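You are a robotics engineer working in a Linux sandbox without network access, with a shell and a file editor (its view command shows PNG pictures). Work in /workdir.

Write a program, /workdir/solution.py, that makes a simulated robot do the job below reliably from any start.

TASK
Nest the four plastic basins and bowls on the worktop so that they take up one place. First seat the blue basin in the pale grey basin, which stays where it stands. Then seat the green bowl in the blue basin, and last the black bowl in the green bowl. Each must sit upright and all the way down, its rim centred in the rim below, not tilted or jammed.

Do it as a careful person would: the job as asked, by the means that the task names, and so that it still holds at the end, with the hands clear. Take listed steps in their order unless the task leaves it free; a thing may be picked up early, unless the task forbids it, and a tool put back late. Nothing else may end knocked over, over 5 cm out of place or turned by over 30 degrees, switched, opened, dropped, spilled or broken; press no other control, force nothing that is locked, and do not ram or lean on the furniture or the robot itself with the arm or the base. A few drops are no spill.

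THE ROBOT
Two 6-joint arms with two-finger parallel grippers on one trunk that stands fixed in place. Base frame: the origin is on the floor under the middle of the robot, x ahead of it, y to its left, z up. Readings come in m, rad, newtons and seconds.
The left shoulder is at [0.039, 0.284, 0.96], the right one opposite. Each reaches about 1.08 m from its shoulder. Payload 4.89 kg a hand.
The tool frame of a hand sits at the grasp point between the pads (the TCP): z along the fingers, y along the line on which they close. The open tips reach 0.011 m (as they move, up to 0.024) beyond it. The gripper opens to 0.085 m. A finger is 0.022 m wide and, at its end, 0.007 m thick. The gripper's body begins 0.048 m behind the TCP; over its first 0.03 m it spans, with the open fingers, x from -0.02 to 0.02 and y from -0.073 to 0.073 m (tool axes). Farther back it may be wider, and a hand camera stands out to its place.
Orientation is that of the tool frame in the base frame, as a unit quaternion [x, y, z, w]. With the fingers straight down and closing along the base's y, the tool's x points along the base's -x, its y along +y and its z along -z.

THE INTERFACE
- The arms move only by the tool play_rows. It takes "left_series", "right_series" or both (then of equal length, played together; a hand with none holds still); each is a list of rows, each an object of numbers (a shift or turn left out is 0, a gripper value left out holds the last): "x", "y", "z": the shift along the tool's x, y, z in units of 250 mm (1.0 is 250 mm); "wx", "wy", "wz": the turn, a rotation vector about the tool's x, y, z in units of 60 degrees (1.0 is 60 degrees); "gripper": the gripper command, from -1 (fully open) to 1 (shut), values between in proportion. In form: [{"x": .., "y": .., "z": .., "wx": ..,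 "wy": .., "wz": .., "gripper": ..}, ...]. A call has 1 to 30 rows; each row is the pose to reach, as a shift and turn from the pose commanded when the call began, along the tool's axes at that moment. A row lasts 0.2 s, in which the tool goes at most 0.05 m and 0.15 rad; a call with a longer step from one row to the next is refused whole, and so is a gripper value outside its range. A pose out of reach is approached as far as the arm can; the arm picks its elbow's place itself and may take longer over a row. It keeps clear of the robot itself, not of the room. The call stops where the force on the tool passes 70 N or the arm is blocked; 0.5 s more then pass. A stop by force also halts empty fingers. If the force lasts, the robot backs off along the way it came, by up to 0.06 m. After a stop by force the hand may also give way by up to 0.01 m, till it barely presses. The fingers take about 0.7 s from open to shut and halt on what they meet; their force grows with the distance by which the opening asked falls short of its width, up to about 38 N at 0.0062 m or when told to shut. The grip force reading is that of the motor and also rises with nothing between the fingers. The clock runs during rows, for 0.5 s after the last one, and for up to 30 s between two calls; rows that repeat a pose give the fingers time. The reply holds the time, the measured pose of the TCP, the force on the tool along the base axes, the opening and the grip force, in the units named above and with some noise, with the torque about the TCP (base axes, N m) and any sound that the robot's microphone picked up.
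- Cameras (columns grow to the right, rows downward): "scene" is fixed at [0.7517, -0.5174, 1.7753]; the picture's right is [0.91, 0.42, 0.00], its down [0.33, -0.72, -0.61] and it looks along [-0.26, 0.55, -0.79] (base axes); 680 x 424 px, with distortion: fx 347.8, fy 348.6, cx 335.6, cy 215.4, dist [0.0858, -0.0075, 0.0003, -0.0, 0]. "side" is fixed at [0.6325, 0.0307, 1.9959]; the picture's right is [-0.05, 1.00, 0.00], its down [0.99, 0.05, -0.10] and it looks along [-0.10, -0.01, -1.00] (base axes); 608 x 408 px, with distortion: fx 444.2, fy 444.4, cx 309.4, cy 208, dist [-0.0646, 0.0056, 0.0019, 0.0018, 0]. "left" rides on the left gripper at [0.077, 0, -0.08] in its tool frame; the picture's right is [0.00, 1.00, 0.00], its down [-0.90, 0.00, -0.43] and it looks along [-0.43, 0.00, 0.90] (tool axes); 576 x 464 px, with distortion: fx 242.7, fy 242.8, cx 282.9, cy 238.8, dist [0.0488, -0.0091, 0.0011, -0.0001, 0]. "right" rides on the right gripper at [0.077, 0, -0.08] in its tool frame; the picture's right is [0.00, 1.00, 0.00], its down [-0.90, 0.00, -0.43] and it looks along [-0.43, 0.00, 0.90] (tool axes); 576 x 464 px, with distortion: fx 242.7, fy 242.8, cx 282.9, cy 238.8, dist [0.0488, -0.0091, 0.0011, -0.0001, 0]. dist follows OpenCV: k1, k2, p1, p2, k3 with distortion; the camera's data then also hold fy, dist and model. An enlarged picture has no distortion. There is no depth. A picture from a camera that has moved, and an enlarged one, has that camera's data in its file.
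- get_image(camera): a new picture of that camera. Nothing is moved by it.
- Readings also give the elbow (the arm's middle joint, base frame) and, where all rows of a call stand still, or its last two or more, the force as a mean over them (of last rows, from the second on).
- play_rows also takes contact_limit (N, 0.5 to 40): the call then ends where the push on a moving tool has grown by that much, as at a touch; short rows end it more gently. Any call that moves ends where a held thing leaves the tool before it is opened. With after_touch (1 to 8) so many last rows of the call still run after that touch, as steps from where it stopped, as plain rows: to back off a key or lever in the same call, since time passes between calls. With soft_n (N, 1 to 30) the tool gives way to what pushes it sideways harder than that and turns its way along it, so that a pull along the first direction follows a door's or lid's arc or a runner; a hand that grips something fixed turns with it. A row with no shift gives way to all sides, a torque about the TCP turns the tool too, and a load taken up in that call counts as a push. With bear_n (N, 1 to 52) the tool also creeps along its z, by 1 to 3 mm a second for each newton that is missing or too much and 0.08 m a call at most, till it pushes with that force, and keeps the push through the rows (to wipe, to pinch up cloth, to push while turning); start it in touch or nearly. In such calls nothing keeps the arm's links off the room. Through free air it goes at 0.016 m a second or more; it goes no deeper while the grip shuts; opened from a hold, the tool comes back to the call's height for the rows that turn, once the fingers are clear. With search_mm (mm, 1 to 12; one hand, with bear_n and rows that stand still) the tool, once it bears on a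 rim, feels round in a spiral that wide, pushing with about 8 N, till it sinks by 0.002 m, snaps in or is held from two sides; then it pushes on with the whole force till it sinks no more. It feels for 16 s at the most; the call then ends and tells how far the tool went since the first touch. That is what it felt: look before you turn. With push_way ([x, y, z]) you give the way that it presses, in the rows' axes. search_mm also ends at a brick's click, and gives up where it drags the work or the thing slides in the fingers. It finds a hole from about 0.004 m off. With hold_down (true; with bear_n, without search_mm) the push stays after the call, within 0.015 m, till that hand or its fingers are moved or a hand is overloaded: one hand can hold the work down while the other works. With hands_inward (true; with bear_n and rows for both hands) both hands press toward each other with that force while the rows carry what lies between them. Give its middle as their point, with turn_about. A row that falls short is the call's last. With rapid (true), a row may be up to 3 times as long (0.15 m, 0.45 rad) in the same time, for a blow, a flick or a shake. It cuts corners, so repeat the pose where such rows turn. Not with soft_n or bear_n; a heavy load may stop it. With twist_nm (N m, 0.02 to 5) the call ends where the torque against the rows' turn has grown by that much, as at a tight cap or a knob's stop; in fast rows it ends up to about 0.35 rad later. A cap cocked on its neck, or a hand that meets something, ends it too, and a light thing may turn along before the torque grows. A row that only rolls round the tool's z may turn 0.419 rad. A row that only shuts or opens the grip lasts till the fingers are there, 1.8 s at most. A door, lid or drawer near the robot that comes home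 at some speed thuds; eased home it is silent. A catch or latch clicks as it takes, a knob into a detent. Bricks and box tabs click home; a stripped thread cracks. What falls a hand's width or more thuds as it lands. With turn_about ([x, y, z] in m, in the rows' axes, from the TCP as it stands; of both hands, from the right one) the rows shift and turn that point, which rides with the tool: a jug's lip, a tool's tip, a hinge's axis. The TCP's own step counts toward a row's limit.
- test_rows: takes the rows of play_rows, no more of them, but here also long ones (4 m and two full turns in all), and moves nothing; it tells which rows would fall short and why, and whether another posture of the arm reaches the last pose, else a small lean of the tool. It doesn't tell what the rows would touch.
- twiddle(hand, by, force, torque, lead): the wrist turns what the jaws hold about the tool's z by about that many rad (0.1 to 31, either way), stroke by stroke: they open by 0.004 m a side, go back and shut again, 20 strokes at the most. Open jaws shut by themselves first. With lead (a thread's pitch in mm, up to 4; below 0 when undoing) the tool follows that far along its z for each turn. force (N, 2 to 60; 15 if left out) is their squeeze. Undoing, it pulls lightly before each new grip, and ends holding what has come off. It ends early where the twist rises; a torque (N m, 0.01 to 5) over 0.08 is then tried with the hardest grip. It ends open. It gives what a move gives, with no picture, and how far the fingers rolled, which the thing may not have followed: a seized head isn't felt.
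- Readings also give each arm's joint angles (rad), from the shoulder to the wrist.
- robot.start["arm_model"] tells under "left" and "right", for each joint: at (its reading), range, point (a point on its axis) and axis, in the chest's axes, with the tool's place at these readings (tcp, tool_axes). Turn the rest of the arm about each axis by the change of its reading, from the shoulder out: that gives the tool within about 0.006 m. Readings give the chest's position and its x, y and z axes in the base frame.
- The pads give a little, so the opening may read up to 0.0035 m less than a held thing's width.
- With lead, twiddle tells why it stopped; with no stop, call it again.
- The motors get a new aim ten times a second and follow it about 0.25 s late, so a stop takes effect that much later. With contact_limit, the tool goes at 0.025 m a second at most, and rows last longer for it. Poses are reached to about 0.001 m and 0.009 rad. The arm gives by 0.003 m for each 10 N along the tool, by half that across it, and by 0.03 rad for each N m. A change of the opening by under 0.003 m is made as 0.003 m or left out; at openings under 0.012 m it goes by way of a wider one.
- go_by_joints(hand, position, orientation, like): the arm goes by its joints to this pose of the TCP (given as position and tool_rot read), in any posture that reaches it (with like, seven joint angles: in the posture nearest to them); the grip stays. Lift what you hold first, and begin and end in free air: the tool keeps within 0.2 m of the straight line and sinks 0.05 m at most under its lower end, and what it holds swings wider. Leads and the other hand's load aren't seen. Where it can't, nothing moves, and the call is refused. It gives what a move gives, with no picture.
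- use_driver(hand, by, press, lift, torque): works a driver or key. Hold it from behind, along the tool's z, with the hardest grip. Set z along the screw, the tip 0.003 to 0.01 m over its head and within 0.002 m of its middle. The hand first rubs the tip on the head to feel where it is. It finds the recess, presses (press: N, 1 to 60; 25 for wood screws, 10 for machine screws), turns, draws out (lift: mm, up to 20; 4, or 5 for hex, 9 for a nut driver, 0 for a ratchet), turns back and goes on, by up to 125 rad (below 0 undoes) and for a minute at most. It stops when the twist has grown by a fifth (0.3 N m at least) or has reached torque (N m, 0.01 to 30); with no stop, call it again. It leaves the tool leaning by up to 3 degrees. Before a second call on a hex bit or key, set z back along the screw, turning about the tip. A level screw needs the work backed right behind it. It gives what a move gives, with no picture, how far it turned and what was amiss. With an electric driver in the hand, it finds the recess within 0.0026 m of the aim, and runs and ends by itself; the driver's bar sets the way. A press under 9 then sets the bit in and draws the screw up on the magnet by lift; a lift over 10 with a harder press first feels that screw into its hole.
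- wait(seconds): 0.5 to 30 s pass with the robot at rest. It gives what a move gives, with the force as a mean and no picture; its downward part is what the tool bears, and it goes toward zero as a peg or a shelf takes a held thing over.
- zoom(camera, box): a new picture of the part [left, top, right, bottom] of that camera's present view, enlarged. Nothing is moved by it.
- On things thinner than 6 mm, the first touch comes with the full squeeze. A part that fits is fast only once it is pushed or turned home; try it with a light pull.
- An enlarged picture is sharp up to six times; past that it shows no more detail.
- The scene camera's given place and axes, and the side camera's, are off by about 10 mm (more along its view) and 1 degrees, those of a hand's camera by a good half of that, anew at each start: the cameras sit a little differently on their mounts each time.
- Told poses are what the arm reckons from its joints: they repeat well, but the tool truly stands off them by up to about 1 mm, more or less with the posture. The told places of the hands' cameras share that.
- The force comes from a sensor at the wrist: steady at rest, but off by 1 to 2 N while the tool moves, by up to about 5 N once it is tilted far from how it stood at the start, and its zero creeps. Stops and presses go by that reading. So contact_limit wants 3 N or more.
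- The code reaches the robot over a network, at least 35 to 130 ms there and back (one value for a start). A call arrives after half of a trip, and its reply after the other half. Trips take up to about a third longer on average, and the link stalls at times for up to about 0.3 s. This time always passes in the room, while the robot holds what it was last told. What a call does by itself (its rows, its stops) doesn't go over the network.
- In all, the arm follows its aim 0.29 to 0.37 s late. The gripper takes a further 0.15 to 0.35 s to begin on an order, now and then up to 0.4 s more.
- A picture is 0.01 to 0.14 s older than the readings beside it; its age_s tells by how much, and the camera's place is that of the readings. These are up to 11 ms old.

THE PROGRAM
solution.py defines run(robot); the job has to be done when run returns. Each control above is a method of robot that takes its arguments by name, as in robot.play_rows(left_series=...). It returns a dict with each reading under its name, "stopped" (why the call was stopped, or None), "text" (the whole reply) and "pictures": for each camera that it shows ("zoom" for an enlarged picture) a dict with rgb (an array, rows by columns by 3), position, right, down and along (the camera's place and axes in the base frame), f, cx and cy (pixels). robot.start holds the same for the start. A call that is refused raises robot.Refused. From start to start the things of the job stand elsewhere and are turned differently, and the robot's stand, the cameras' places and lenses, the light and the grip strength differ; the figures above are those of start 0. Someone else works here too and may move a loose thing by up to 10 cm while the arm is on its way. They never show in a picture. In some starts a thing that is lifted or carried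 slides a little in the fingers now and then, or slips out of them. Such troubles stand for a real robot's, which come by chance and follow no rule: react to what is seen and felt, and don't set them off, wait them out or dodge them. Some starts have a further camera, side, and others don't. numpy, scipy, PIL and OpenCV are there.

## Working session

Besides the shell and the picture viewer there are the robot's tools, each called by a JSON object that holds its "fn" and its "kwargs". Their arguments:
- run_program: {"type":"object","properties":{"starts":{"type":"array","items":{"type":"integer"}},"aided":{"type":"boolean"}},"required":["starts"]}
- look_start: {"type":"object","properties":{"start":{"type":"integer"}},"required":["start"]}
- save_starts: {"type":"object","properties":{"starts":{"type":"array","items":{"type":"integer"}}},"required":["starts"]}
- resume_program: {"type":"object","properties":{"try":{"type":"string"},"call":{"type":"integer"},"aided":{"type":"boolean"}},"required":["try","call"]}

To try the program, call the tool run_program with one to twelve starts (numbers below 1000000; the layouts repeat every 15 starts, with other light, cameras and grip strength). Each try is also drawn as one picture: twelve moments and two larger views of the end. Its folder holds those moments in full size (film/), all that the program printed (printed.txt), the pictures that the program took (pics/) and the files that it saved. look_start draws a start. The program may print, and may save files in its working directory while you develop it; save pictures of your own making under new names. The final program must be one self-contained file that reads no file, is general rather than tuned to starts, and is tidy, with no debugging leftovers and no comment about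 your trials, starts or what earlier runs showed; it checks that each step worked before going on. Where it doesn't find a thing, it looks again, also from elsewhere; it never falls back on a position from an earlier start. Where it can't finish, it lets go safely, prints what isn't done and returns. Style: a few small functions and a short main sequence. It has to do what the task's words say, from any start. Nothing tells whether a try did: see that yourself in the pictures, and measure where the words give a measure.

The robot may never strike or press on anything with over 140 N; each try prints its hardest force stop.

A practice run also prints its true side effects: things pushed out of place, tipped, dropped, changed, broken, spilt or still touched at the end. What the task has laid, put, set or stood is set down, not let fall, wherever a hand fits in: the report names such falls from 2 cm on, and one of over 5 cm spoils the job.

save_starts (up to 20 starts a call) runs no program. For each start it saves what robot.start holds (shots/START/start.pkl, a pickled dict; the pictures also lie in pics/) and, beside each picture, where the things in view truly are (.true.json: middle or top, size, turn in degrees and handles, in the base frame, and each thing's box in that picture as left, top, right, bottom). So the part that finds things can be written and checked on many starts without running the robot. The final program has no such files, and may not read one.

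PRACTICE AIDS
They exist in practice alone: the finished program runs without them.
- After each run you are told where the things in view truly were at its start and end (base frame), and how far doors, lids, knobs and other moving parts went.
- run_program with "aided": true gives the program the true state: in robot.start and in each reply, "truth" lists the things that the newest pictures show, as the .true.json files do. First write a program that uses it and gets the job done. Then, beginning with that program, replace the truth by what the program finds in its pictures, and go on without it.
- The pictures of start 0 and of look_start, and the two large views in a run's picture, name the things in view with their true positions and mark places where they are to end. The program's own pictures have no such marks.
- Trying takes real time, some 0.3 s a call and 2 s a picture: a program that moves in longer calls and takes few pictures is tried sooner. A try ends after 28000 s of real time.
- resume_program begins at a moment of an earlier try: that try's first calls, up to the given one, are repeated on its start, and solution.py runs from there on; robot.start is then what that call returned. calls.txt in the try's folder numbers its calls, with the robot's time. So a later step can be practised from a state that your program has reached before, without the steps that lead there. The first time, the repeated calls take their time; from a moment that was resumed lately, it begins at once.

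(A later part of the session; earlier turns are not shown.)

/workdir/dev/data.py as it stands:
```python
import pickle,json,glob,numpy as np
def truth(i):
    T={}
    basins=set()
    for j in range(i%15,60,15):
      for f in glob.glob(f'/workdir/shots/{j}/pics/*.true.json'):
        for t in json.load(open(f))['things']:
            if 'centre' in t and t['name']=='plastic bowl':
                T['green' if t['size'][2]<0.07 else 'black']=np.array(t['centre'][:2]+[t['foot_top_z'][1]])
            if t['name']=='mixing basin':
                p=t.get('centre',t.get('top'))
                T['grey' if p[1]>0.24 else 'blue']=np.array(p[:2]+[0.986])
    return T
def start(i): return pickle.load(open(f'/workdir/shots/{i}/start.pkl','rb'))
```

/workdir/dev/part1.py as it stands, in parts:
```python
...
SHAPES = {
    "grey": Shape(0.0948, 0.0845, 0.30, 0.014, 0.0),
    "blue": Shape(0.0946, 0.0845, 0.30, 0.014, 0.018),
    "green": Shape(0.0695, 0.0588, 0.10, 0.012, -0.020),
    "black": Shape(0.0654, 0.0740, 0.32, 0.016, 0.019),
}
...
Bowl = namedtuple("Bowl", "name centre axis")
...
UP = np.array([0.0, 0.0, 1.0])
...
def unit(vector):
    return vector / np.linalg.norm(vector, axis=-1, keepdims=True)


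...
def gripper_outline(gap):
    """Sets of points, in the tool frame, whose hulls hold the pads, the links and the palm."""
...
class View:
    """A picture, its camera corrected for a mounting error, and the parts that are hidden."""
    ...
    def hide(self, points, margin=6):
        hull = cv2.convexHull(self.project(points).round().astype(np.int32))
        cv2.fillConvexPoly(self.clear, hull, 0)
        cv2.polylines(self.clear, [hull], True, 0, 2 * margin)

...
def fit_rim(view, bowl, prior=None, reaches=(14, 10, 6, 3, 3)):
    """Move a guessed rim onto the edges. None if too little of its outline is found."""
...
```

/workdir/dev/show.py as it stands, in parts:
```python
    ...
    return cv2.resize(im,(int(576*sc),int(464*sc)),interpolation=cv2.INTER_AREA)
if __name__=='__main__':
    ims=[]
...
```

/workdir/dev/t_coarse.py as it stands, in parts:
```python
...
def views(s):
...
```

```bash
cd /workdir/runs; cut -c1-230 008_start52/log.txt | head -70
```

```text
   9.6    play left 1 [550.0, 320.4, 1104.8] gap 0.0304 F [-0.2, -1.1, 0.9]  []
  21.3 calibrated left [3.3, -0.4, -6.4, 3.4, 3.1, 0.5] grey [635.2, 309.3, 984.1] tilt 0.0 top 0.8996
  25.8 located grey [635.2, 309.0, 984.2] tilt 0.3 | outer grey [635.2, 309.0, 984.2] tilt 0.3  | basin [604, 44, 943] t0; green [620, -308, 930] t0; black [571, -523, 938] t0; basin [635, 309, 943] t0
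  29.3 located blue [605.0, 43.8, 984.0] tilt 0.6 | outer grey [635.2, 309.0, 984.2] tilt 0.3  | basin [604, 44, 943] t0; green [620, -308, 930] t0; black [571, -523, 938] t0; basin [635, 309, 943] t0
  30.4    play left 1 [538.2, 85.3, 1104.6] gap 0.0304 F [0.7, -0.5, 0.6]  []
  36.9    play left 1 [525.4, 98.6, 994.4] gap 0.0028 F [0.5, -0.3, 2.1]  []
  38.6  held blue [602.2, 40.0, 1011.2] tilt 1.8 mid [602.3, 41.3, 969.7] depth 12.4 y 1.5  | basin [600, 43, 971] t1; basin [635, 309, 943] t0
  38.6 pick done
  42.9 carry done
  42.9  held blue [635.1, 308.7, 1094.4] tilt 0.2 mid [635.2, 308.8, 1052.9] depth 12.7 y 1.4  | basin [632, 309, 1054] t1; basin [635, 309, 943] t0
  42.9  stack True grey [635.5, 309.2, 984.2] tilt 0.3  | basin [632, 309, 1054] t1; basin [635, 309, 943] t0
  48.5  held blue [635.8, 309.4, 1017.8] tilt 0.1 mid [635.8, 309.3, 976.4] depth 13.1 y 1.3  | basin [633, 310, 978] t1; basin [635, 309, 943] t0
  52.0    play left 6 [541.3, 332.0, 1009.3] gap 0.0028 F [0.3, -0.5, 0.1] stopped in row 5 (left hand): the force on the tool changed by as much as was asked; the commanded pose now li []
  53.5    play left 1 [540.8, 331.0, 1009.7] gap 0.008 F [-0.2, -0.2, 2.4]  []
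  55.4 seat done
  58.4    play left 1 [557.0, 325.0, 1118.7] gap 0.03 F [-0.2, 0.1, 0.0]  []
  58.4 located blue [632.7, 310.3, 993.6] tilt 1.0 | outer grey [635.5, 309.2, 984.2] tilt 0.3  | basin [632, 310, 953] t0; green [620, -308, 930] t0; black [571, -523, 938] t0; basin [632, 310, 943] t0
  60.0 located grey [631.2, 309.7, 994.6] tilt 0.8 | outer grey [631.2, 309.7, 994.6] tilt 0.8  | basin [632, 310, 953] t0; green [620, -308, 930] t0; black [571, -523, 938] t0; basin [632, 310, 943] t0
  61.3 located blue [632.6, 310.3, 993.8] tilt 0.8 | outer grey [631.2, 309.7, 994.6] tilt 0.8  | basin [632, 310, 953] t0; green [620, -308, 930] t0; black [571, -523, 938] t0; basin [632, 310, 943] t0
  62.6    play left 1 [553.9, 325.3, 1113.4] gap 0.03 F [0.4, -0.4, 0.5]  []
  73.3    play left 1 [537.7, 328.4, 1004.8] gap 0.0056 F [-0.1, -1.1, 1.6]  []
  75.0  held blue [633.3, 314.6, 1019.2] tilt 1.5 mid [632.3, 314.5, 977.8] depth 11.9 y 1.4  | basin [630, 314, 979] t2; basin [625, 315, 960] t8
  75.0 pick done
  77.4 carry done
  77.4  held blue [631.2, 310.1, 1106.7] tilt 0.5 mid [630.8, 309.9, 1065.2] depth 13.6 y 1.3  | basin [630, 309, 1066] t1; basin [618, 311, 1037] t13
  77.4  stack False grey [631.2, 309.7, 994.6] tilt 0.8  | basin [630, 309, 1066] t1; basin [618, 311, 1037] t13
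  77.4 !! seat Setback('the stack is no longer where it was')
  77.4 >> Trying again: the stack is no longer where it was
  81.5 carry done
  81.5  held blue [604.3, 44.2, 1067.5] tilt 0.5 mid [604.6, 43.9, 1026.0] depth 13.7 y 1.3  | basin [604, 44, 1027] t1; basin [584, 57, 983] t23
  86.3    play left 26 [523.4, 94.0, 1004.5] gap 0.0056 F [0.4, 0.3, 0.1] stopped in row 20 (left hand): the force on the tool changed by as much as was asked; the commanded pose now l []
  86.3 !! set_down Setback('the blue bowl did not come to rest where it should')
  87.3    play left 9 [523.0, 94.5, 1003.8] gap 0.0056 F [1.1, -0.1, 0.2] stopped in row 2 (left hand): the force on the tool changed by as much as was asked; the commanded pose now li []
  89.1    play left 1 [523.0, 94.5, 1003.9] gap 0.008 F [0.9, -0.2, -0.1]  []
  91.0 recover done
  93.8    play left 1 [539.7, 89.1, 1115.1] gap 0.03 F [0.3, 0.1, 0.1]  []
  93.8 located blue [604.3, 43.7, 993.4] tilt 0.5 | outer grey [631.2, 309.7, 994.6] tilt 0.8  | basin [603, 44, 953] t0; green [620, -308, 930] t0; black [571, -523, 938] t0; basin [603, 44, 943] t0
 114.9 located grey [602.9, 44.6, 994.0] tilt 0.5 | outer grey [602.9, 44.6, 994.0] tilt 0.5  | basin [603, 44, 953] t0; green [620, -308, 930] t0; black [571, -523, 938] t0; basin [603, 44, 943] t0
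 117.5 located blue [604.2, 43.7, 993.6] tilt 0.4 | outer grey [602.9, 44.6, 994.0] tilt 0.5  | basin [603, 44, 953] t0; green [620, -308, 930] t0; black [571, -523, 938] t0; basin [603, 44, 943] t0
 118.5    play left 1 [538.6, 89.4, 1113.6] gap 0.03 F [-0.3, 0.2, 1.2]  []
 129.2    play left 1 [525.0, 98.3, 1003.6] gap 0.0056 F [-0.1, -0.1, 1.3]  []
 130.9  held blue [604.7, 44.3, 1019.8] tilt 1.4 mid [604.0, 45.0, 978.4] depth 13.8 y 1.2  | basin [603, 45, 979] t1; basin [602, 46, 969] t1
 130.9 pick done
 133.0 carry done
 133.0  held blue [602.3, 44.5, 1104.5] tilt 0.2 mid [602.2, 44.5, 1063.0] depth 14.0 y 1.2  | basin [601, 45, 1064] t1; basin [601, 45, 1053] t1
 133.0  stack False grey [602.9, 44.6, 994.0] tilt 0.5  | basin [601, 45, 1064] t1; basin [601, 45, 1053] t1
 133.0 !! seat Setback('the stack is no longer where it was')
 133.0 >> Trying again: the stack is no longer where it was
 136.6 carry done
 136.6  held blue [635.9, 307.8, 1065.4] tilt 0.5 mid [636.3, 307.9, 1024.0] depth 12.4 y 1.6  | basin [634, 308, 1026] t0; basin [634, 308, 1014] t1
 141.8    play left 25 [541.4, 327.9, 1002.7] gap 0.0056 F [0.5, -0.4, 0.0] stopped in row 20 (left hand): the force on the tool changed by as much as was asked; the commanded pose now l []
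 143.3    play left 1 [541.0, 328.0, 1002.8] gap 0.008 F [0.2, -0.4, 1.0]  []
 145.3 set_down done
 145.3 recover done
 148.1    play left 1 [557.6, 324.4, 1111.8] gap 0.03 F [0.1, 0.3, 0.9]  []
 148.1 located blue [635.9, 309.0, 993.5] tilt 0.7 | outer grey [602.9, 44.6, 994.0] tilt 0.5  | basin [635, 309, 953] t0; green [620, -308, 930] t0; black [571, -523, 938] t0; basin [635, 309, 943] t0
 168.0 located grey [634.4, 308.7, 994.8] tilt 0.7 | outer grey [634.4, 308.7, 994.8] tilt 0.7  | basin [635, 309, 953] t0; green [620, -308, 930] t0; black [571, -523, 938] t0; basin [635, 309, 943] t0
 169.4 located blue [635.9, 308.9, 993.7] tilt 0.9 | outer grey [634.4, 308.7, 994.8] tilt 0.7  | basin [635, 309, 953] t0; green [620, -308, 930] t0; black [571, -523, 938] t0; basin [635, 309, 943] t0
 170.8    play left 1 [556.7, 324.0, 1113.3] gap 0.03 F [-0.2, 0.6, 0.1]  []
 181.5    play left 1 [541.4, 327.7, 1003.6] gap 0.006 F [-0.5, -0.6, 0.7]  []
 183.2  held blue [635.6, 309.9, 1020.2] tilt 1.9 mid [634.3, 310.3, 978.8] depth 14.5 y 1.2  | basin [633, 310, 979] t2; basin [633, 310, 969] t2
 183.2 pick done
 185.3 carry done
 185.3 !! measure_held Setback('the blue bowl cannot be made out in the hand')
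 185.3 !! seat Setback('the blue bowl cannot be made out in the hand')
 185.3 >> Trying again: the blue bowl cannot be made out in the hand
 189.1 carry done
 189.1  held blue [605.8, 43.7, 1066.8] tilt 0.4 mid [605.7, 44.0, 1025.3] depth 14.3 y 1.2  | basin [604, 44, 1026] t0; basin [604, 44, 1016] t0
 194.1    play left 26 [526.1, 97.6, 1002.1] gap 0.0056 F [0.0, 0.2, 0.5] stopped in row 20 (left hand): the force on the tool changed by as much as was asked; the commanded pose now l []
 195.7    play left 1 [526.1, 97.6, 1002.3] gap 0.008 F [0.1, 0.2, 0.9]  []
```

```bash
cd /workdir/dev; cat > t_turn.py <<'E'
import pickle,glob,sys
for d in sorted(glob.glob('../runs/*/views.pkl')):
    V=pickle.load(open(d,'rb')); print(d); last=None
    for v in V:
        if len(v)<5 or not v[4] or not v[4]['truth']: continue
        T=v[4]['truth']; T=T.get('things',T) if isinstance(T,dict) else T
        b=[t for t in T if 'basin' in t['name']]
        s=[(t['name'],[round(x*1000,1) for x in t['centre']],{k:t[k] for k in t if k not in('name','centre','size','box','boxes')}) for t in b]
        if len(b)==2 and abs(b[0]['centre'][1]-b[1]['centre'][1])<0.02 and s!=last: print('  ',round(v[0]),s); last=s
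E
python3 t_turn.py | cut -c1-260 | head -50; ls ../runs/008_start52
```

```text
../runs/007_start0/views.pkl
../runs/007_start5/views.pkl
../runs/008_start0/views.pkl
calls.txt
film
film.png
log.txt
pics
printed.txt
solution.py
views.pklTraceback (most recent call last):
  File "/workdir/dev/t_turn.py", line 8, in <module>
    s=[(t['name'],[round(x*1000,1) for x in t['centre']],{k:t[k] for k in t if k not in('name','centre','size','box','boxes')}) for t in b]
                                            ~^^^^^^^^^^
KeyError: 'centre'
```

```bash
cd /workdir/dev; sed -i "s/if 'basin' in t\['name'\]\]/if 'basin' in t['name'] and 'centre' in t]/" t_turn.py; python3 t_turn.py | cut -c1-330 | head -60; cat ../shots/52/pics/*scene.true.json | head -c 1800
```

```text
../runs/007_start0/views.pkl
../runs/007_start5/views.pkl
../runs/008_start0/views.pkl
   45 [('mixing basin', [597.0, 390.0, 1054.0], {'yaw': 132.0, 'tilt': 0, 'foot_top_z': [1.011, 1.098]}), ('mixing basin', [602.0, 390.0, 943.0], {'yaw': 145.0, 'tilt': 0, 'foot_top_z': [0.9, 0.986]})]
   51 [('mixing basin', [599.0, 389.0, 978.0], {'yaw': 132.0, 'tilt': 1, 'foot_top_z': [0.932, 1.023]}), ('mixing basin', [602.0, 390.0, 943.0], {'yaw': 145.0, 'tilt': 0, 'foot_top_z': [0.9, 0.986]})]
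   60 [('mixing basin', [600.0, 390.0, 962.0], {'yaw': 132.0, 'tilt': 1, 'foot_top_z': [0.918, 1.006]}), ('mixing basin', [601.0, 390.0, 943.0], {'yaw': 145.0, 'tilt': 0, 'foot_top_z': [0.9, 0.986]})]
   99 [('mixing basin', [598.0, 391.0, 962.0], {'yaw': 132.0, 'tilt': 1, 'foot_top_z': [0.918, 1.006]}), ('mixing basin', [597.0, 391.0, 943.0], {'yaw': 146.0, 'tilt': 0, 'foot_top_z': [0.9, 0.986]})]
   110 [('mixing basin', [596.0, 391.0, 962.0], {'yaw': 133.0, 'tilt': 1, 'foot_top_z': [0.918, 1.006]}), ('mixing basin', [596.0, 391.0, 943.0], {'yaw': 146.0, 'tilt': 0, 'foot_top_z': [0.9, 0.986]})]
   163 [('mixing basin', [592.0, 391.0, 962.0], {'yaw': 133.0, 'tilt': 1, 'foot_top_z': [0.918, 1.006]}), ('mixing basin', [592.0, 391.0, 943.0], {'yaw': 146.0, 'tilt': 0, 'foot_top_z': [0.9, 0.986]})]
   255 [('mixing basin', [594.0, 391.0, 962.0], {'yaw': 133.0, 'tilt': 1, 'foot_top_z': [0.918, 1.006]}), ('mixing basin', [593.0, 391.0, 943.0], {'yaw': 146.0, 'tilt': 0, 'foot_top_z': [0.9, 0.986]})]
   267 [('mixing basin', [595.0, 390.0, 962.0], {'yaw': 132.0, 'tilt': 1, 'foot_top_z': [0.918, 1.006]}), ('mixing basin', [595.0, 391.0, 943.0], {'yaw': 145.0, 'tilt': 0, 'foot_top_z': [0.9, 0.986]})]
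   279 [('mixing basin', [597.0, 389.0, 962.0], {'yaw': 132.0, 'tilt': 1, 'foot_top_z': [0.918, 1.006]}), ('mixing basin', [597.0, 389.0, 943.0], {'yaw': 145.0, 'tilt': 0, 'foot_top_z': [0.9, 0.986]})]
   291 [('mixing basin', [600.0, 390.0, 962.0], {'yaw': 133.0, 'tilt': 1, 'foot_top_z': [0.918, 1.006]}), ('mixing basin', [600.0, 391.0, 943.0], {'yaw': 145.0, 'tilt': 0, 'foot_top_z': [0.9, 0.986]})]
   301 [('mixing basin', [602.0, 391.0, 962.0], {'yaw': 133.0, 'tilt': 1, 'foot_top_z': [0.918, 1.006]}), ('mixing basin', [601.0, 391.0, 943.0], {'yaw': 145.0, 'tilt': 0, 'foot_top_z': [0.9, 0.986]})]
../runs/008_start44/views.pkl
   44 [('mixing basin', [725.0, 415.0, 1053.0], {'yaw': -15.0, 'tilt': 1, 'foot_top_z': [1.009, 1.098]}), ('mixing basin', [729.0, 415.0, 943.0], {'yaw': -95.0, 'tilt': 0, 'foot_top_z': [0.9, 0.986]})]
   49 [('mixing basin', [726.0, 415.0, 977.0], {'yaw': -15.0, 'tilt': 1, 'foot_top_z': [0.933, 1.022]}), ('mixing basin', [729.0, 415.0, 943.0], {'yaw': -95.0, 'tilt': 0, 'foot_top_z': [0.9, 0.986]})]
   59 [('mixing basin', [727.0, 415.0, 961.0], {'yaw': -15.0, 'tilt': 1, 'foot_top_z': [0.916, 1.006]}), ('mixing basin', [726.0, 416.0, 943.0], {'yaw': -96.0, 'tilt': 0, 'foot_top_z': [0.9, 0.986]})]
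   149 [('mixing basin', [723.0, 416.0, 961.0], {'yaw': -15.0, 'tilt': 0, 'foot_top_z': [0.917, 1.005]}), ('mixing basin', [722.0, 416.0, 943.0], {'yaw': -96.0, 'tilt': 0, 'foot_top_z': [0.9, 0.986]})]
../runs/008_start5/views.pkl
   44 [('mixing basin', [745.0, 335.0, 1054.0], {'yaw': 128.0, 'tilt': 1, 'foot_top_z': [1.009, 1.098]}), ('mixing basin', [748.0, 334.0, 943.0], {'yaw': 22.0, 'tilt': 0, 'foot_top_z': [0.9, 0.986]})]
   49 [('mixing basin', [746.0, 334.0, 978.0], {'yaw': 128.0, 'tilt': 1, 'foot_top_z': [0.932, 1.023]}), ('mixing basin', [748.0, 334.0, 943.0], {'yaw': 22.0, 'tilt': 0, 'foot_top_z': [0.9, 0.986]})]
   58 [('mixing basin', [746.0, 335.0, 962.0], {'yaw': 128.0, 'tilt': 1, 'foot_top_z': [0.918, 1.007]}), ('mixing basin', [746.0, 335.0, 943.0], {'yaw': 22.0, 'tilt': 0, 'foot_top_z': [0.9, 0.986]})]
   149 [('mixing basin', [743.0, 336.0, 962.0], {'yaw': 129.0, 'tilt': 1, 'foot_top_z': [0.918, 1.006]}), ('mixing basin', [743.0, 336.0, 943.0], {'yaw': 23.0, 'tilt': 0, 'foot_top_z': [0.9, 0.986]})]
   225 [('mixing basin', [743.0, 335.0, 962.0], {'yaw': 129.0, 'tilt': 1, 'foot_top_z': [0.918, 1.006]}), ('mixing basin', [743.0, 336.0, 943.0], {'yaw': 23.0, 'tilt': 0, 'foot_top_z': [0.9, 0.986]})]
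../runs/008_start52/views.pkl
   43 [('mixing basin', [632.0, 309.0, 1054.0], {'yaw': -146.0, 'tilt': 1, 'foot_top_z': [1.01, 1.099]}), ('mixing basin', [635.0, 309.0, 943.0], {'yaw': 178.0, 'tilt': 0, 'foot_top_z': [0.9, 0.986]})]
   48 [('mixing basin', [633.0, 310.0, 978.0], {'yaw': -146.0, 'tilt': 1, 'foot_top_z': [0.933, 1.022]}), ('mixing basin', [635.0, 309.0, 943.0], {'yaw': 178.0, 'tilt': 0, 'foot_top_z': [0.9, 0.986]})]
   58 [('mixing basin', [632.0, 310.0, 953.0], {'yaw': -149.0, 'tilt': 0, 'foot_top_z': [0.91, 0.996]}), ('mixing basin', [632.0, 310.0, 943.0], {'yaw': -179.0, 'tilt': 0, 'foot_top_z': [0.9, 0.986]})]
   75 [('mixing basin', [630.0, 314.0, 979.0], {'yaw': -146.0, 'tilt': 2, 'foot_top_z': [0.933, 1.026]}), ('mixing basin', [625.0, 315.0, 960.0], {'yaw': -176.0, 'tilt': 8, 'foot_top_z': [0.902, 1.017]})]
   77 [('mixing basin', [630.0, 309.0, 1066.0], {'yaw': -146.0, 'tilt': 1, 'foot_top_z': [1.022, 1.11]}), ('mixing basin', [618.0, 311.0, 1037.0], {'yaw': -176.0, 'tilt': 13, 'foot_top_z': [0.969, 1.104]})]
   82 [('mixing basin', [604.0, 44.0, 1027.0], {'yaw': -170.0, 'tilt': 1, 'foot_top_z': [0.982, 1.071]}), ('mixing basin', [584.0, 57.0, 983.0], {'yaw': 161.0, 'tilt': 23, 'foot_top_z': [0.899, 1.068]})]
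   94 [('mixing basin', [603.0, 44.0, 953.0], {'yaw': -170.0, 'tilt': 0, 'foot_top_z': [0.91, 0.996]}), ('mixing basin', [603.0, 44.0, 943.0], {'yaw': 160.0, 'tilt': 0, 'foot_top_z': [0.9, 0.986]})]
   131 [('mixing basin', [603.0, 45.0, 979.0], {'yaw': -170.0, 'tilt': 1, 'foot_top_z': [0.933, 1.025]}), ('mixing basin', [602.0, 46.0, 969.0], {'yaw': 160.0, 'tilt': 1, 'foot_top_z': [0.924, 1.015]})]
   133 [('mixing basin', [601.0, 45.0, 1064.0], {'yaw': -170.0, 'tilt': 1, 'foot_top_z': [1.02, 1.108]}), ('mixing basin', [601.0, 45.0, 1053.0], {'yaw': 160.0, 'tilt': 1, 'foot_top_z': [1.009, 1.098]})]
   137 [('mixing basin', [634.0, 308.0, 1026.0], {'yaw': -146.0, 'tilt': 0, 'foot_top_z': [0.982, 1.07]}), ('mixing basin', [634.0, 308.0, 1014.0], {'yaw': -176.0, 'tilt': 1, 'foot_top_z': [0.969, 1.059]})]
   148 [('mixing basin', [635.0, 309.0, 953.0], {'yaw': -147.0, 'tilt': 0, 'foot_top_z': [0.91, 0.996]}), ('mixing basin', [635.0, 309.0, 943.0], {'yaw': -177.0, 'tilt': 0, 'foot_top_z': [0.9, 0.986]})]
   183 [('mixing basin', [633.0, 310.0, 979.0], {'yaw': -146.0, 'tilt': 2, 'foot_top_z': [0.932, 1.026]}), ('mixing basin', [633.0, 310.0, 969.0], {'yaw': -176.0, 'tilt': 2, 'foot_top_z': [0.923, 1.016]})]
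   185 [('mixing basin', [633.0, 309.0, 1065.0], {'yaw': -146.0, 'tilt': 0, 'foot_top_z': [1.021, 1.108]}), ('mixing basin', [633.0, 309.0, 1055.0], {'yaw': -176.0, 'tilt': 0, 'foot_top_z': [1.011, 1.098]})]
   189 [('mixing basin', [604.0, 44.0, 1026.0], {'yaw': -170.0, 'tilt': 0, 'foot_top_z': [0.983, 1.069]}), ('mixing basin', [604.0, 44.0, 1016.0], {'yaw': 160.0, 'tilt': 0, 'foot_top_z': [0.973, 1.059]})]
   201 [('mixing basin', [604.0, 43.0, 953.0], {'yaw': -170.0, 'tilt': 0, 'foot_top_z': [0.91, 0.996]}), ('mixing basin', [604.0, 43.0, 943.0], {'yaw': 160.0, 'tilt': 0, 'foot_top_z': [0.9, 0.986]})]
   238 [('mixing basin', [603.0, 45.0, 980.0], {'yaw': -170.0, 'tilt': 1, 'foot_top_z': [0.934, 1.025]}), ('mixing basin', [602.0, 45.0, 970.0], {'yaw': 160.0, 'tilt': 1, 'foot_top_z': [0.924, 1.015]})]
   240 [('mixing basin', [601.0, 45.0, 1064.0], {'yaw': -170.0, 'tilt': 0, 'foot_top_z': [1.02, 1.108]}), ('mixing basin', [601.0, 45.0, 1054.0], {'yaw': 160.0, 'tilt': 1, 'foot_top_z': [1.01, 1.098]})]
   244 [('mixing basin', [634.0, 309.0, 1027.0], {'yaw': -146.0, 'tilt': 0, 'foot_top_z': [0.983, 1.07]}), ('mixing basin', [634.0, 309.0, 1017.0], {'yaw': -176.0, 'tilt': 0, 'foot_top_z': [0.973, 1.06]})]
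   255 [('mixing basin', [635.0, 309.0, 953.0], {'yaw': -146.0, 'tilt': 0, 'foot_top_z': [0.91, 0.996]}), ('mixing basin', [635.0, 309.0, 943.0], {'yaw': -176.0, 'tilt': 0, 'foot_top_z': [0.9, 0.986]})]
   290 [('mixing basin', [633.0, 309.0, 980.0], {'yaw': -146.0, 'tilt': 2, 'foot_top_z': [0.932, 1.027]}), ('mixing basin', [633.0, 309.0, 969.0], {'yaw': -176.0, 'tilt': 2, 'foot_top_z': [0.923, 1.016]})]
   292 [('mixing basin', [634.0, 309.0, 1064.0], {'yaw': -146.0, 'tilt': 0, 'foot_top_z': [1.02, 1.108]}), ('mixing basin', [633.0, 309.0, 1052.0], {'yaw': -176.0, 'tilt': 1, 'foot_top_z': [1.007, 1.098]})]
   296 [('mixing basin', [604.0, 45.0, 1027.0], {'yaw': -170.0, 'tilt': 1, 'foot_top_z': [0.983, 1.071]}), ('mixing basin', [603.0, 46.0, 1014.0], {'yaw': 161.0, 'tilt': 1, 'foot_top_z': [0.968, 1.06]})]
   308 [('mixing basin', [604.0, 43.0, 953.0], {'yaw': -170.0, 'tilt': 0, 'foot_top_z': [0.91, 0.996]}), ('mixing basin', [604.0, 43.0, 943.0], {'yaw': 160.0, 'tilt': 0, 'foot_top_z': [0.9, 0.986]})]
   341 [('mixing basin', [602.0, 46.0, 980.0], {'yaw': -170.0, 'tilt': 2, 'foot_top_z': [0.933, 1.026]}), ('mixing basin', [602.0, 46.0, 970.0], {'yaw': 160.0, 'tilt': 2, 'foot_top_z': [0.924, 1.016]})]
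   343 [('mixing basin', [602.0, 44.0, 1063.0], {'yaw': -170.0, 'tilt': 1, 'foot_top_z': [1.019, 1.107]}), ('mixing basin', [602.0, 44.0, 1053.0], {'yaw': 160.0, 'tilt': 1, 'foot_top_z': [1.009, 1.097]})]
   346 [('mixing basin', [635.0, 308.0, 1025.0], {'yaw': -146.0, 'tilt': 1, 'foot_top_z': [0.981, 1.07]}), ('mixing basin', [635.0, 308.0, 1015.0], {'yaw': -176.0, 'tilt': 1, 'foot_top_z': [0.971, 1.059]})]
   362 [('mixing basin', [635.0, 309.0, 953.0], {'yaw': -147.0, 'tilt': 0, 'foot_top_z': [0.91, 0.996]}), ('mixing basin', [635.0, 309.0, 943.0], {'yaw': -177.0, 'tilt': 0, 'foot_top_z': [0.9, 0.986]})]
{"time_s": 0.0, "things": [{"name": "mixing basin", "centre": [0.604, 0.044, 0.943], "size": [0.19, 0.19, 0.086], "yaw": -167.0, "tilt": 0, "foot_top_z": [0.9, 0.986], "box": [364, 197, 438, 261]}, {"name": "mixing basin", "top": [0.635, 0.309, 0.904], "size": [0.075, 0.075], "yaw": 178.0}, {"name": "plastic bowl", "centre": [0.62, -0.308, 0.93], "size": [0.14, 0.14, 0.06], "yaw": 161.0, "tilt": 0, "foot_top_z": [0.9, 0.96], "box": [253, 275, 314, 334]}, {"name": "mixing basin", "top": [0.604, 0.044, 0.904], "size": [0.075, 0.075], "yaw": -167.0}, {"name": "plastic bowl", "centre": [0.571, -0.523, 0.938], "size": [0.132, 0.132, 0.076], "yaw": 101.0, "tilt": 0, "foot_top_z": [0.9, 0.976], "box": [149, 303, 215, 366]}, {"name": "mint bowl", "top": [0.62, -0.308, 0.904], "size": [0.073, 0.073], "yaw": 161.0}, {"name": "teaspoon", "centre": [0.785, -0.36, 0.907], "size": [0.14, 0.029, 0.014], "yaw": -88.0, "tilt": 0, "foot_top_z": [0.9, 0.914], "handles": [[0.784, -0.341, 0.907]], "box": [272, 366, 329, 407]}]}
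```

```bash
cd /workdir/dev; cat > h_held.py <<'E'
import pickle,glob,sys,numpy as np
import part1 as P
from part1 import *
def cases(pattern='../runs/0*/views.pkl'):
    out=[]
    for d in sorted(glob.glob(pattern)):
        for v in pickle.load(open(d,'rb')):
            if len(v)<5 or not v[4] or not v[4]['held'] or not v[4]['truth']: continue
            m=v[4]; T=m['truth']; T=T.get('things',T) if isinstance(T,dict) else T
            name=m['held'][0]
            if m['gap']>0.0045: continue
            R=Rotation.from_quat(m['quat']); c=m['pos']+R.apply(m['held'][1])
            tr=[t for t in T if 'centre' in t and abs(t['size'][2]-SHAPES[name].height)<0.004 and t['size'][0]==t['size'][1] and t['size'][0]>0.12]
            if not tr: continue
            tr=min(tr,key=lambda t:np.linalg.norm(np.array(t['centre'])+[0,0,t['size'][2]/2]-c))
            out.append((d.split('/')[2],v[0],v[1],v[2],m,tr))
    return out
def mkview(p,err,m):
    view=View(p,err); R=Rotation.from_quat(m['quat'])
    for part in gripper_outline(m['gap']): view.hide(m['pos']+R.apply(part),6)
    return view
if __name__=='__main__':
  for run,t,p,err,m,tr in cases():
    view=mkview(p,err,m); R=Rotation.from_quat(m['quat']); here=m['pos']; name,centre,axis=m['held']; back=R.inv().as_matrix()
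    line=''
    for inset,PS in ((0.0015,0.0004),(0.0015,0.02),(0.0015+0.034*SHAPES[name].radius,0.0004)):
        def pinched(b):
            middle,opening=back@(b.centre-here),back@b.axis
            outward=unit(middle@opening*opening-middle)
            rim=middle+outward*(SHAPES[name].radius-inset)
            return np.r_[rim[1]/PS,(opening-axis)/0.05]
        f=fit_rim(view,Bowl(name,here+R.apply(centre),R.apply(axis)),pinched,(10,6,6,3,3))
        if not f: line+=' | %36s'%'-'; continue
        b=f.bowl; mid=b.centre-b.axis*(SHAPES[name].height/2-.0008); e=(mid-tr['centre'])*1000
        u=unit(np.r_[(b.centre-here)[:2],0]); w=np.cross(UP,u)
        line+=' | e %5.1f %5.1f %5.1f t %4.1f %4.1f s%.2f'%(e@u,e@w,e[2],np.degrees(b.axis@u),np.degrees(b.axis@w),f.share)
    tt=np.degrees((tr['foot_top_z'][1]-tr['foot_top_z'][0]-tr['size'][2])/tr['size'][0])
    print(run[4:].replace('start',''),'%5.0f %5s z%4.0f t%d %.1f'%(t,name,tr['centre'][2]*1000,tr['tilt'],tt),line)
E
python3 h_held.py; python3 -c "import mujoco" 2>&1 | tail -1
```

```text
Traceback (most recent call last):
  File "/workdir/dev/h_held.py", line 23, in <module>
    for run,t,p,err,m,tr in cases():
                            ~~~~~^^
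  File "/workdir/dev/h_held.py", line 13, in cases
    tr=[t for t in T if 'centre' in t and abs(t['size'][2]-SHAPES[name].height)<0.004 and t['size'][0]==t['size'][1] and t['size'][0]>0.12]
                                              ~^^^^^^^^
KeyError: 'size'
```

```bash
cd /workdir/dev; sed -i "s/if 'centre' in t and abs/if 'centre' in t and 'size' in t and abs/" h_held.py; python3 h_held.py
```

```text
0    41  blue z 972 t1 1.8  | e   4.0  -0.3  -4.1 t  0.9  0.5 s1.00 | e   4.3  -0.3  -4.2 t  0.9  0.5 s1.00 | e  -0.8   0.2  -1.2 t  1.5  1.8 s0.81
0    45  blue z1054 t0 0.3  | e   4.1   0.3  -3.5 t  0.3 -0.5 s0.94 | e   4.8   0.3  -3.8 t  0.2 -0.7 s0.94 | e  -0.9   0.7  -0.4 t  1.0  0.7 s0.76
0    51  blue z 978 t1 1.5  | e   3.7   0.4  -4.1 t -0.2  0.3 s0.94 | e   4.1   0.4  -4.3 t -0.3  0.2 s0.94 | e  -1.2   0.8  -1.3 t  0.5  1.6 s0.82
0   201 black z 968 t0 -0.0  | e   2.8  -0.5  -2.5 t -0.4  0.9 s1.00 | e   4.0  -0.8  -3.1 t -0.5  1.1 s0.98 | e   0.4   0.1  -1.5 t -0.6  0.5 s1.00
0   204 black z 974 t1 1.3  | e   2.3  -1.0  -2.8 t -0.1 -0.3 s1.00 | e   4.1  -1.3  -3.7 t -0.2  0.1 s1.00 | e   0.1  -0.4  -2.0 t -0.4 -0.7 s1.00
44    40  blue z 972 t1 1.8  | e   2.7   0.9  -0.3 t  0.8 -1.7 s1.00 | e   2.4   0.9  -0.2 t  0.8 -1.7 s1.00 | e  -0.9   1.1   1.4 t  0.8 -1.0 s1.00
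44    44  blue z1053 t1 0.9  | e   2.8   0.7   0.3 t  0.3 -0.2 s1.00 | e   2.9   0.7   0.2 t  0.3 -0.2 s1.00 | e  -0.8   1.0   1.9 t  0.3  0.5 s1.00
44    49  blue z 977 t1 0.9  | e   3.2   0.6  -0.1 t -0.0  0.0 s0.97 | e   3.2   0.6  -0.0 t  0.0  0.0 s0.97 | e  -0.5   0.8   1.6 t  0.0  0.7 s0.97
44    97 green z 960 t1 0.8  | e   1.9  -0.9   0.6 t  0.8  0.7 s1.00 | e   1.9  -0.9   0.5 t  0.8  0.7 s1.00 | e  -0.8  -0.6   3.1 t  1.5 -0.5 s0.87
44   101 green z 982 t0 0.8  | e   1.9  -1.0   1.0 t -0.0  0.0 s1.00 | e   2.5  -1.1   0.5 t -0.2  0.2 s1.00 | e  -0.9  -0.6   3.5 t  0.7 -1.3 s0.89
44   129 green z 959 t1 1.6  | e   1.9   1.5   0.5 t  1.3 -0.5 s1.00 | e   0.6   1.4   1.7 t  1.7  0.0 s0.97 | e  -1.0   1.3   3.3 t  2.1  0.7 s0.90
44   134 green z1059 t1 0.8  | e   0.9   1.1   1.4 t  0.7  0.3 s1.00 | e   0.7   1.1   1.6 t  0.8  0.4 s1.00 | e  -2.0   0.9   4.1 t  1.4  1.5 s0.86
44   140 green z 968 t1 0.8  | e   1.1   1.1   0.8 t -0.6  0.0 s1.00 | e  -0.8   0.9   2.3 t -0.2  0.6 s1.00 | e  -1.6   0.8   3.0 t -0.0  0.8 s1.00
44   170 black z 968 t1 0.9  | e   1.7  -0.7  -0.3 t -0.1  1.0 s1.00 | e   2.3  -0.9  -0.7 t -0.1  1.2 s1.00 | e  -0.8   0.1   1.1 t -0.1  0.4 s1.00
44   177 black z 986 t1 0.9  | e   1.7  -0.9  -0.4 t  0.6 -0.1 s1.00 | e   3.2  -1.3  -1.3 t  0.6  0.3 s1.00 | e  -0.9  -0.1   1.0 t  0.5 -0.8 s1.00
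44   205 black z 968 t1 1.7  | e   1.9   1.4   0.1 t -0.0 -2.0 s1.00 | e   2.6   1.5  -0.3 t -0.1 -2.1 s1.00 | e  -0.8   0.8   1.6 t -0.0 -1.3 s1.00
44   210 black z1068 t1 0.9  | e   0.0   1.5   2.3 t  1.1 -0.2 s0.78 | e   3.8   1.6  -0.9 t -0.1 -0.4 s0.76 | e  -4.8   1.2   6.3 t  2.5  0.1 s0.75
44   216 black z 980 t1 1.3  | e   1.7   1.1   0.2 t -1.0  0.4 s0.76 | e   3.7   1.4  -1.1 t -1.4 -0.0 s0.80 |                                    -
5    39  blue z 971 t2 1.8  | e   2.2  -0.2  -1.2 t  1.1 -2.0 s1.00 | e   1.7  -0.2  -0.9 t  1.1 -1.9 s1.00 | e  -1.1  -0.2   0.3 t  1.0 -1.3 s1.00
5    44  blue z1054 t1 0.9  | e   3.4  -0.4  -1.4 t  0.1 -0.2 s0.98 | e   3.0  -0.4  -1.2 t  0.1 -0.1 s1.00 | e   0.1  -0.3   0.0 t  0.0  0.6 s1.00
5    49  blue z 978 t1 1.5  | e   2.6  -0.6  -1.2 t -0.1  0.3 s1.00 | e   2.3  -0.6  -1.0 t -0.1  0.3 s1.00 | e  -0.7  -0.6   0.1 t -0.2  1.0 s1.00
5    96 green z 960 t1 0.8  | e   1.9  -0.9  -0.6 t  1.0  0.4 s0.97 | e   1.2  -0.8  -0.1 t  1.1  0.1 s0.97 | e  -0.8  -0.6   1.6 t  1.5 -0.7 s0.94
5   102 green z 977 t0 0.4  | e   1.7  -0.6   0.2 t  0.4 -0.2 s0.89 | e   1.3  -0.5   0.5 t  0.5 -0.3 s0.91 | e  -0.9  -0.3   2.2 t  0.9 -1.2 s0.88
5   129 green z 960 t1 0.8  | e   1.4   0.4  -0.4 t  0.7 -1.0 s1.00 | e   1.1   0.4  -0.1 t  0.8 -0.9 s1.00 | e  -1.2  -0.0   2.0 t  1.2  0.4 s0.87
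5   134 green z1059 t0 0.4  | e   2.0   0.1  -0.4 t  0.6 -0.5 s1.00 | e   1.8   0.1  -0.2 t  0.7 -0.4 s1.00 | e  -0.6  -0.3   2.0 t  1.1  1.0 s0.85
5   140 green z 970 t1 1.2  | e   1.9  -0.3  -0.6 t -0.4  0.0 s1.00 | e   0.2  -0.8   0.6 t -0.2  0.7 s1.00 | e  -0.3  -0.9   1.1 t -0.2  0.9 s1.00
5   170 black z 968 t1 1.3  | e   2.9  -0.0  -1.7 t -0.4  2.1 s0.89 | e   3.7  -0.2  -2.2 t -0.4  2.3 s0.89 | e   0.5   0.5  -0.6 t -0.4  1.4 s0.87
5   178 black z 984 t1 0.9  | e   2.4  -0.6  -1.9 t -0.4  0.4 s1.00 | e   0.7  -0.3  -1.0 t -0.4 -0.0 s1.00 | e  -0.0  -0.1  -0.6 t -0.3 -0.2 s1.00
5   205 black z 968 t1 1.3  | e   1.6   0.6  -0.8 t  0.1 -1.7 s1.00 | e   2.7   1.0  -1.3 t  0.1 -2.0 s1.00 | e  -0.7  -0.1   0.4 t -0.0 -1.1 s1.00
5   210 black z1068 t1 0.9  | e   1.5   0.3  -0.6 t -0.2 -0.3 s0.90 | e   2.7   0.6  -1.3 t -0.2 -0.6 s0.94 | e  -1.0  -0.5   0.7 t -0.4  0.3 s0.92
5   215 black z 983 t1 0.9  | e   0.9  -0.5   0.1 t  0.6  0.3 s0.79 | e   2.1  -0.2  -0.6 t  0.5  0.0 s0.78 | e  -1.6  -1.3   1.4 t  0.4  1.0 s0.77
52    39  blue z 971 t1 0.9  | e   2.9   0.1  -1.3 t  0.9 -1.6 s1.00 | e   2.6   0.1  -1.1 t  0.9 -1.5 s1.00 | e  -0.4   0.2   0.1 t  0.8 -0.8 s1.00
52    43  blue z1054 t1 0.9  | e   3.1   0.5  -1.0 t -0.0 -0.2 s0.81 | e   3.4   0.5  -1.2 t -0.0 -0.2 s0.81 | e  -0.4   0.8   0.4 t -0.1  0.6 s0.86
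52    48  blue z 978 t1 0.9  | e   2.9  -0.0  -1.6 t -0.1  0.1 s0.65 |                                    - | e  -0.6   0.1  -0.3 t -0.3  0.8 s0.66
```

```bash
cd /workdir/dev; cp part1.py part1_v8.py; cp part2.py part2_v8.py; cp part3.py part3_v8.py; sed -n 1,60p t_cal.py; python3 - <<'E'
import pickle
V=pickle.load(open('../runs/008_start0/views.pkl','rb'))
for v in V[:12]: print(round(v[0],1), v[4] and v[4]['hand'], v[2].round(4), [(f[0][0], f[2] and round(f[2][2],2)) for f in v[3]])
E
```

```text
from data import *
from part1 import *
import sys
def mk(e,err=None):
    h,n,p,pos,q,gap=e
    v=View(p,np.zeros(6) if err is None else err)
    for part in gripper_outline(gap): v.hide(pos+Rotation.from_quat(q).apply(part),16 if err is None else 6)
    return v
def draw(v,f,box=None):
    im=v.picture['rgb'][...,::-1].copy(); im[v.clear==0]//=2
    im=cv2.resize(im,None,fx=2,fy=2,interpolation=cv2.INTER_CUBIC)
    if f:
        for p in f.edges.pixels: cv2.circle(im,tuple((p*2+0.5).round().astype(int)),1,(0,0,255),-1)
    return im
if __name__=='__main__':
  ims=[]
  for s in (5,22,52,44):
    log=pickle.load(open(f'../runs/006_start{s}/log.pkl','rb')); T=truth(s)
    for n,other in (('grey','blue'),('blue','grey'),('green','black'),('black','green')):
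        E=[e for e in log if e[1]==n]
        S=[(v,find_rim(v,n,[T[n][2]])) for v in map(mk,E)]
        if s==52 and n in('grey','green'): ims+= [draw(*S[i]) for i in (0,2)]
        S=[x for x in S if x[1]]
        err,b,rms=solve_mount(S)
        F=[find_rim(mk(e,err),other,[T[other][2]]) for e in log if e[1]==other]
        F=[f for f in F if f]
        d=np.array([f.bowl.centre-T[other] for f in F])*1000
        print(s,n,(err[:3]*1000).round(1),np.degrees(err[3:]).round(2),'pos',((b.centre-T[n])*1000).round(1),'rms %.2f'%rms,'| other',d.mean(0).round(1),d.std(0).round(1),[round(tilt(f.bowl),1) for f in F])
  cv2.imwrite('m.png',cv2.resize(np.vstack([np.hstack(ims[:2]),np.hstack(ims[2:])]),None,fx=.75,fy=.75,interpolation=cv2.INTER_AREA))
10.9 left [0. 0. 0. 0. 0. 0.] [('grey', np.float64(1.0)), ('grey', np.float64(1.0))]
13.0 left [0. 0. 0. 0. 0. 0.] [('grey', np.float64(1.0)), ('grey', np.float64(1.0))]
16.2 left [0. 0. 0. 0. 0. 0.] [('grey', np.float64(0.99))]
19.6 left [0. 0. 0. 0. 0. 0.] [('grey', np.float64(0.94)), ('grey', None)]
23.1 left [0. 0. 0. 0. 0. 0.] [('grey', np.float64(1.0))]
27.7 left [-0.0012 -0.0005 -0.0062  0.0059  0.0045  0.0012] [('grey', np.float64(1.0)), ('grey', None)]
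31.3 left [-0.0012 -0.0005 -0.0062  0.0059  0.0045  0.0012] [('blue', np.float64(1.0)), ('blue', np.float64(1.0))]
34.1 left [-0.0012 -0.0005 -0.0062  0.0059  0.0045  0.0012] [('blue', np.float64(1.0))]
41.0 left [-0.0012 -0.0005 -0.0062  0.0059  0.0045  0.0012] [('blue', np.float64(1.0))]
45.2 left [-0.0012 -0.0005 -0.0062  0.0059  0.0045  0.0012] [('blue', np.float64(0.94)), ('grey', np.float64(1.0))]
50.8 left [-0.0012 -0.0005 -0.0062  0.0059  0.0045  0.0012] [('blue', np.float64(0.94))]
60.5 left [-0.0012 -0.0005 -0.0062  0.0059  0.0045  0.0012] [('blue', np.float64(0.85)), ('blue', np.float64(0.69)), ('blue', np.float64(0.84)), ('blue', np.float64(0.82)), ('blue', np.float64(0.84)), ('blue', None), ('blue', np.float64(0.87)), ('blue', np.float64(0.81))]
```

```bash
cd /workdir/dev; python3 show.py 008_start0:45.2,90,99.4,244.7,255.1,301.2
```

```text
(no output)
```

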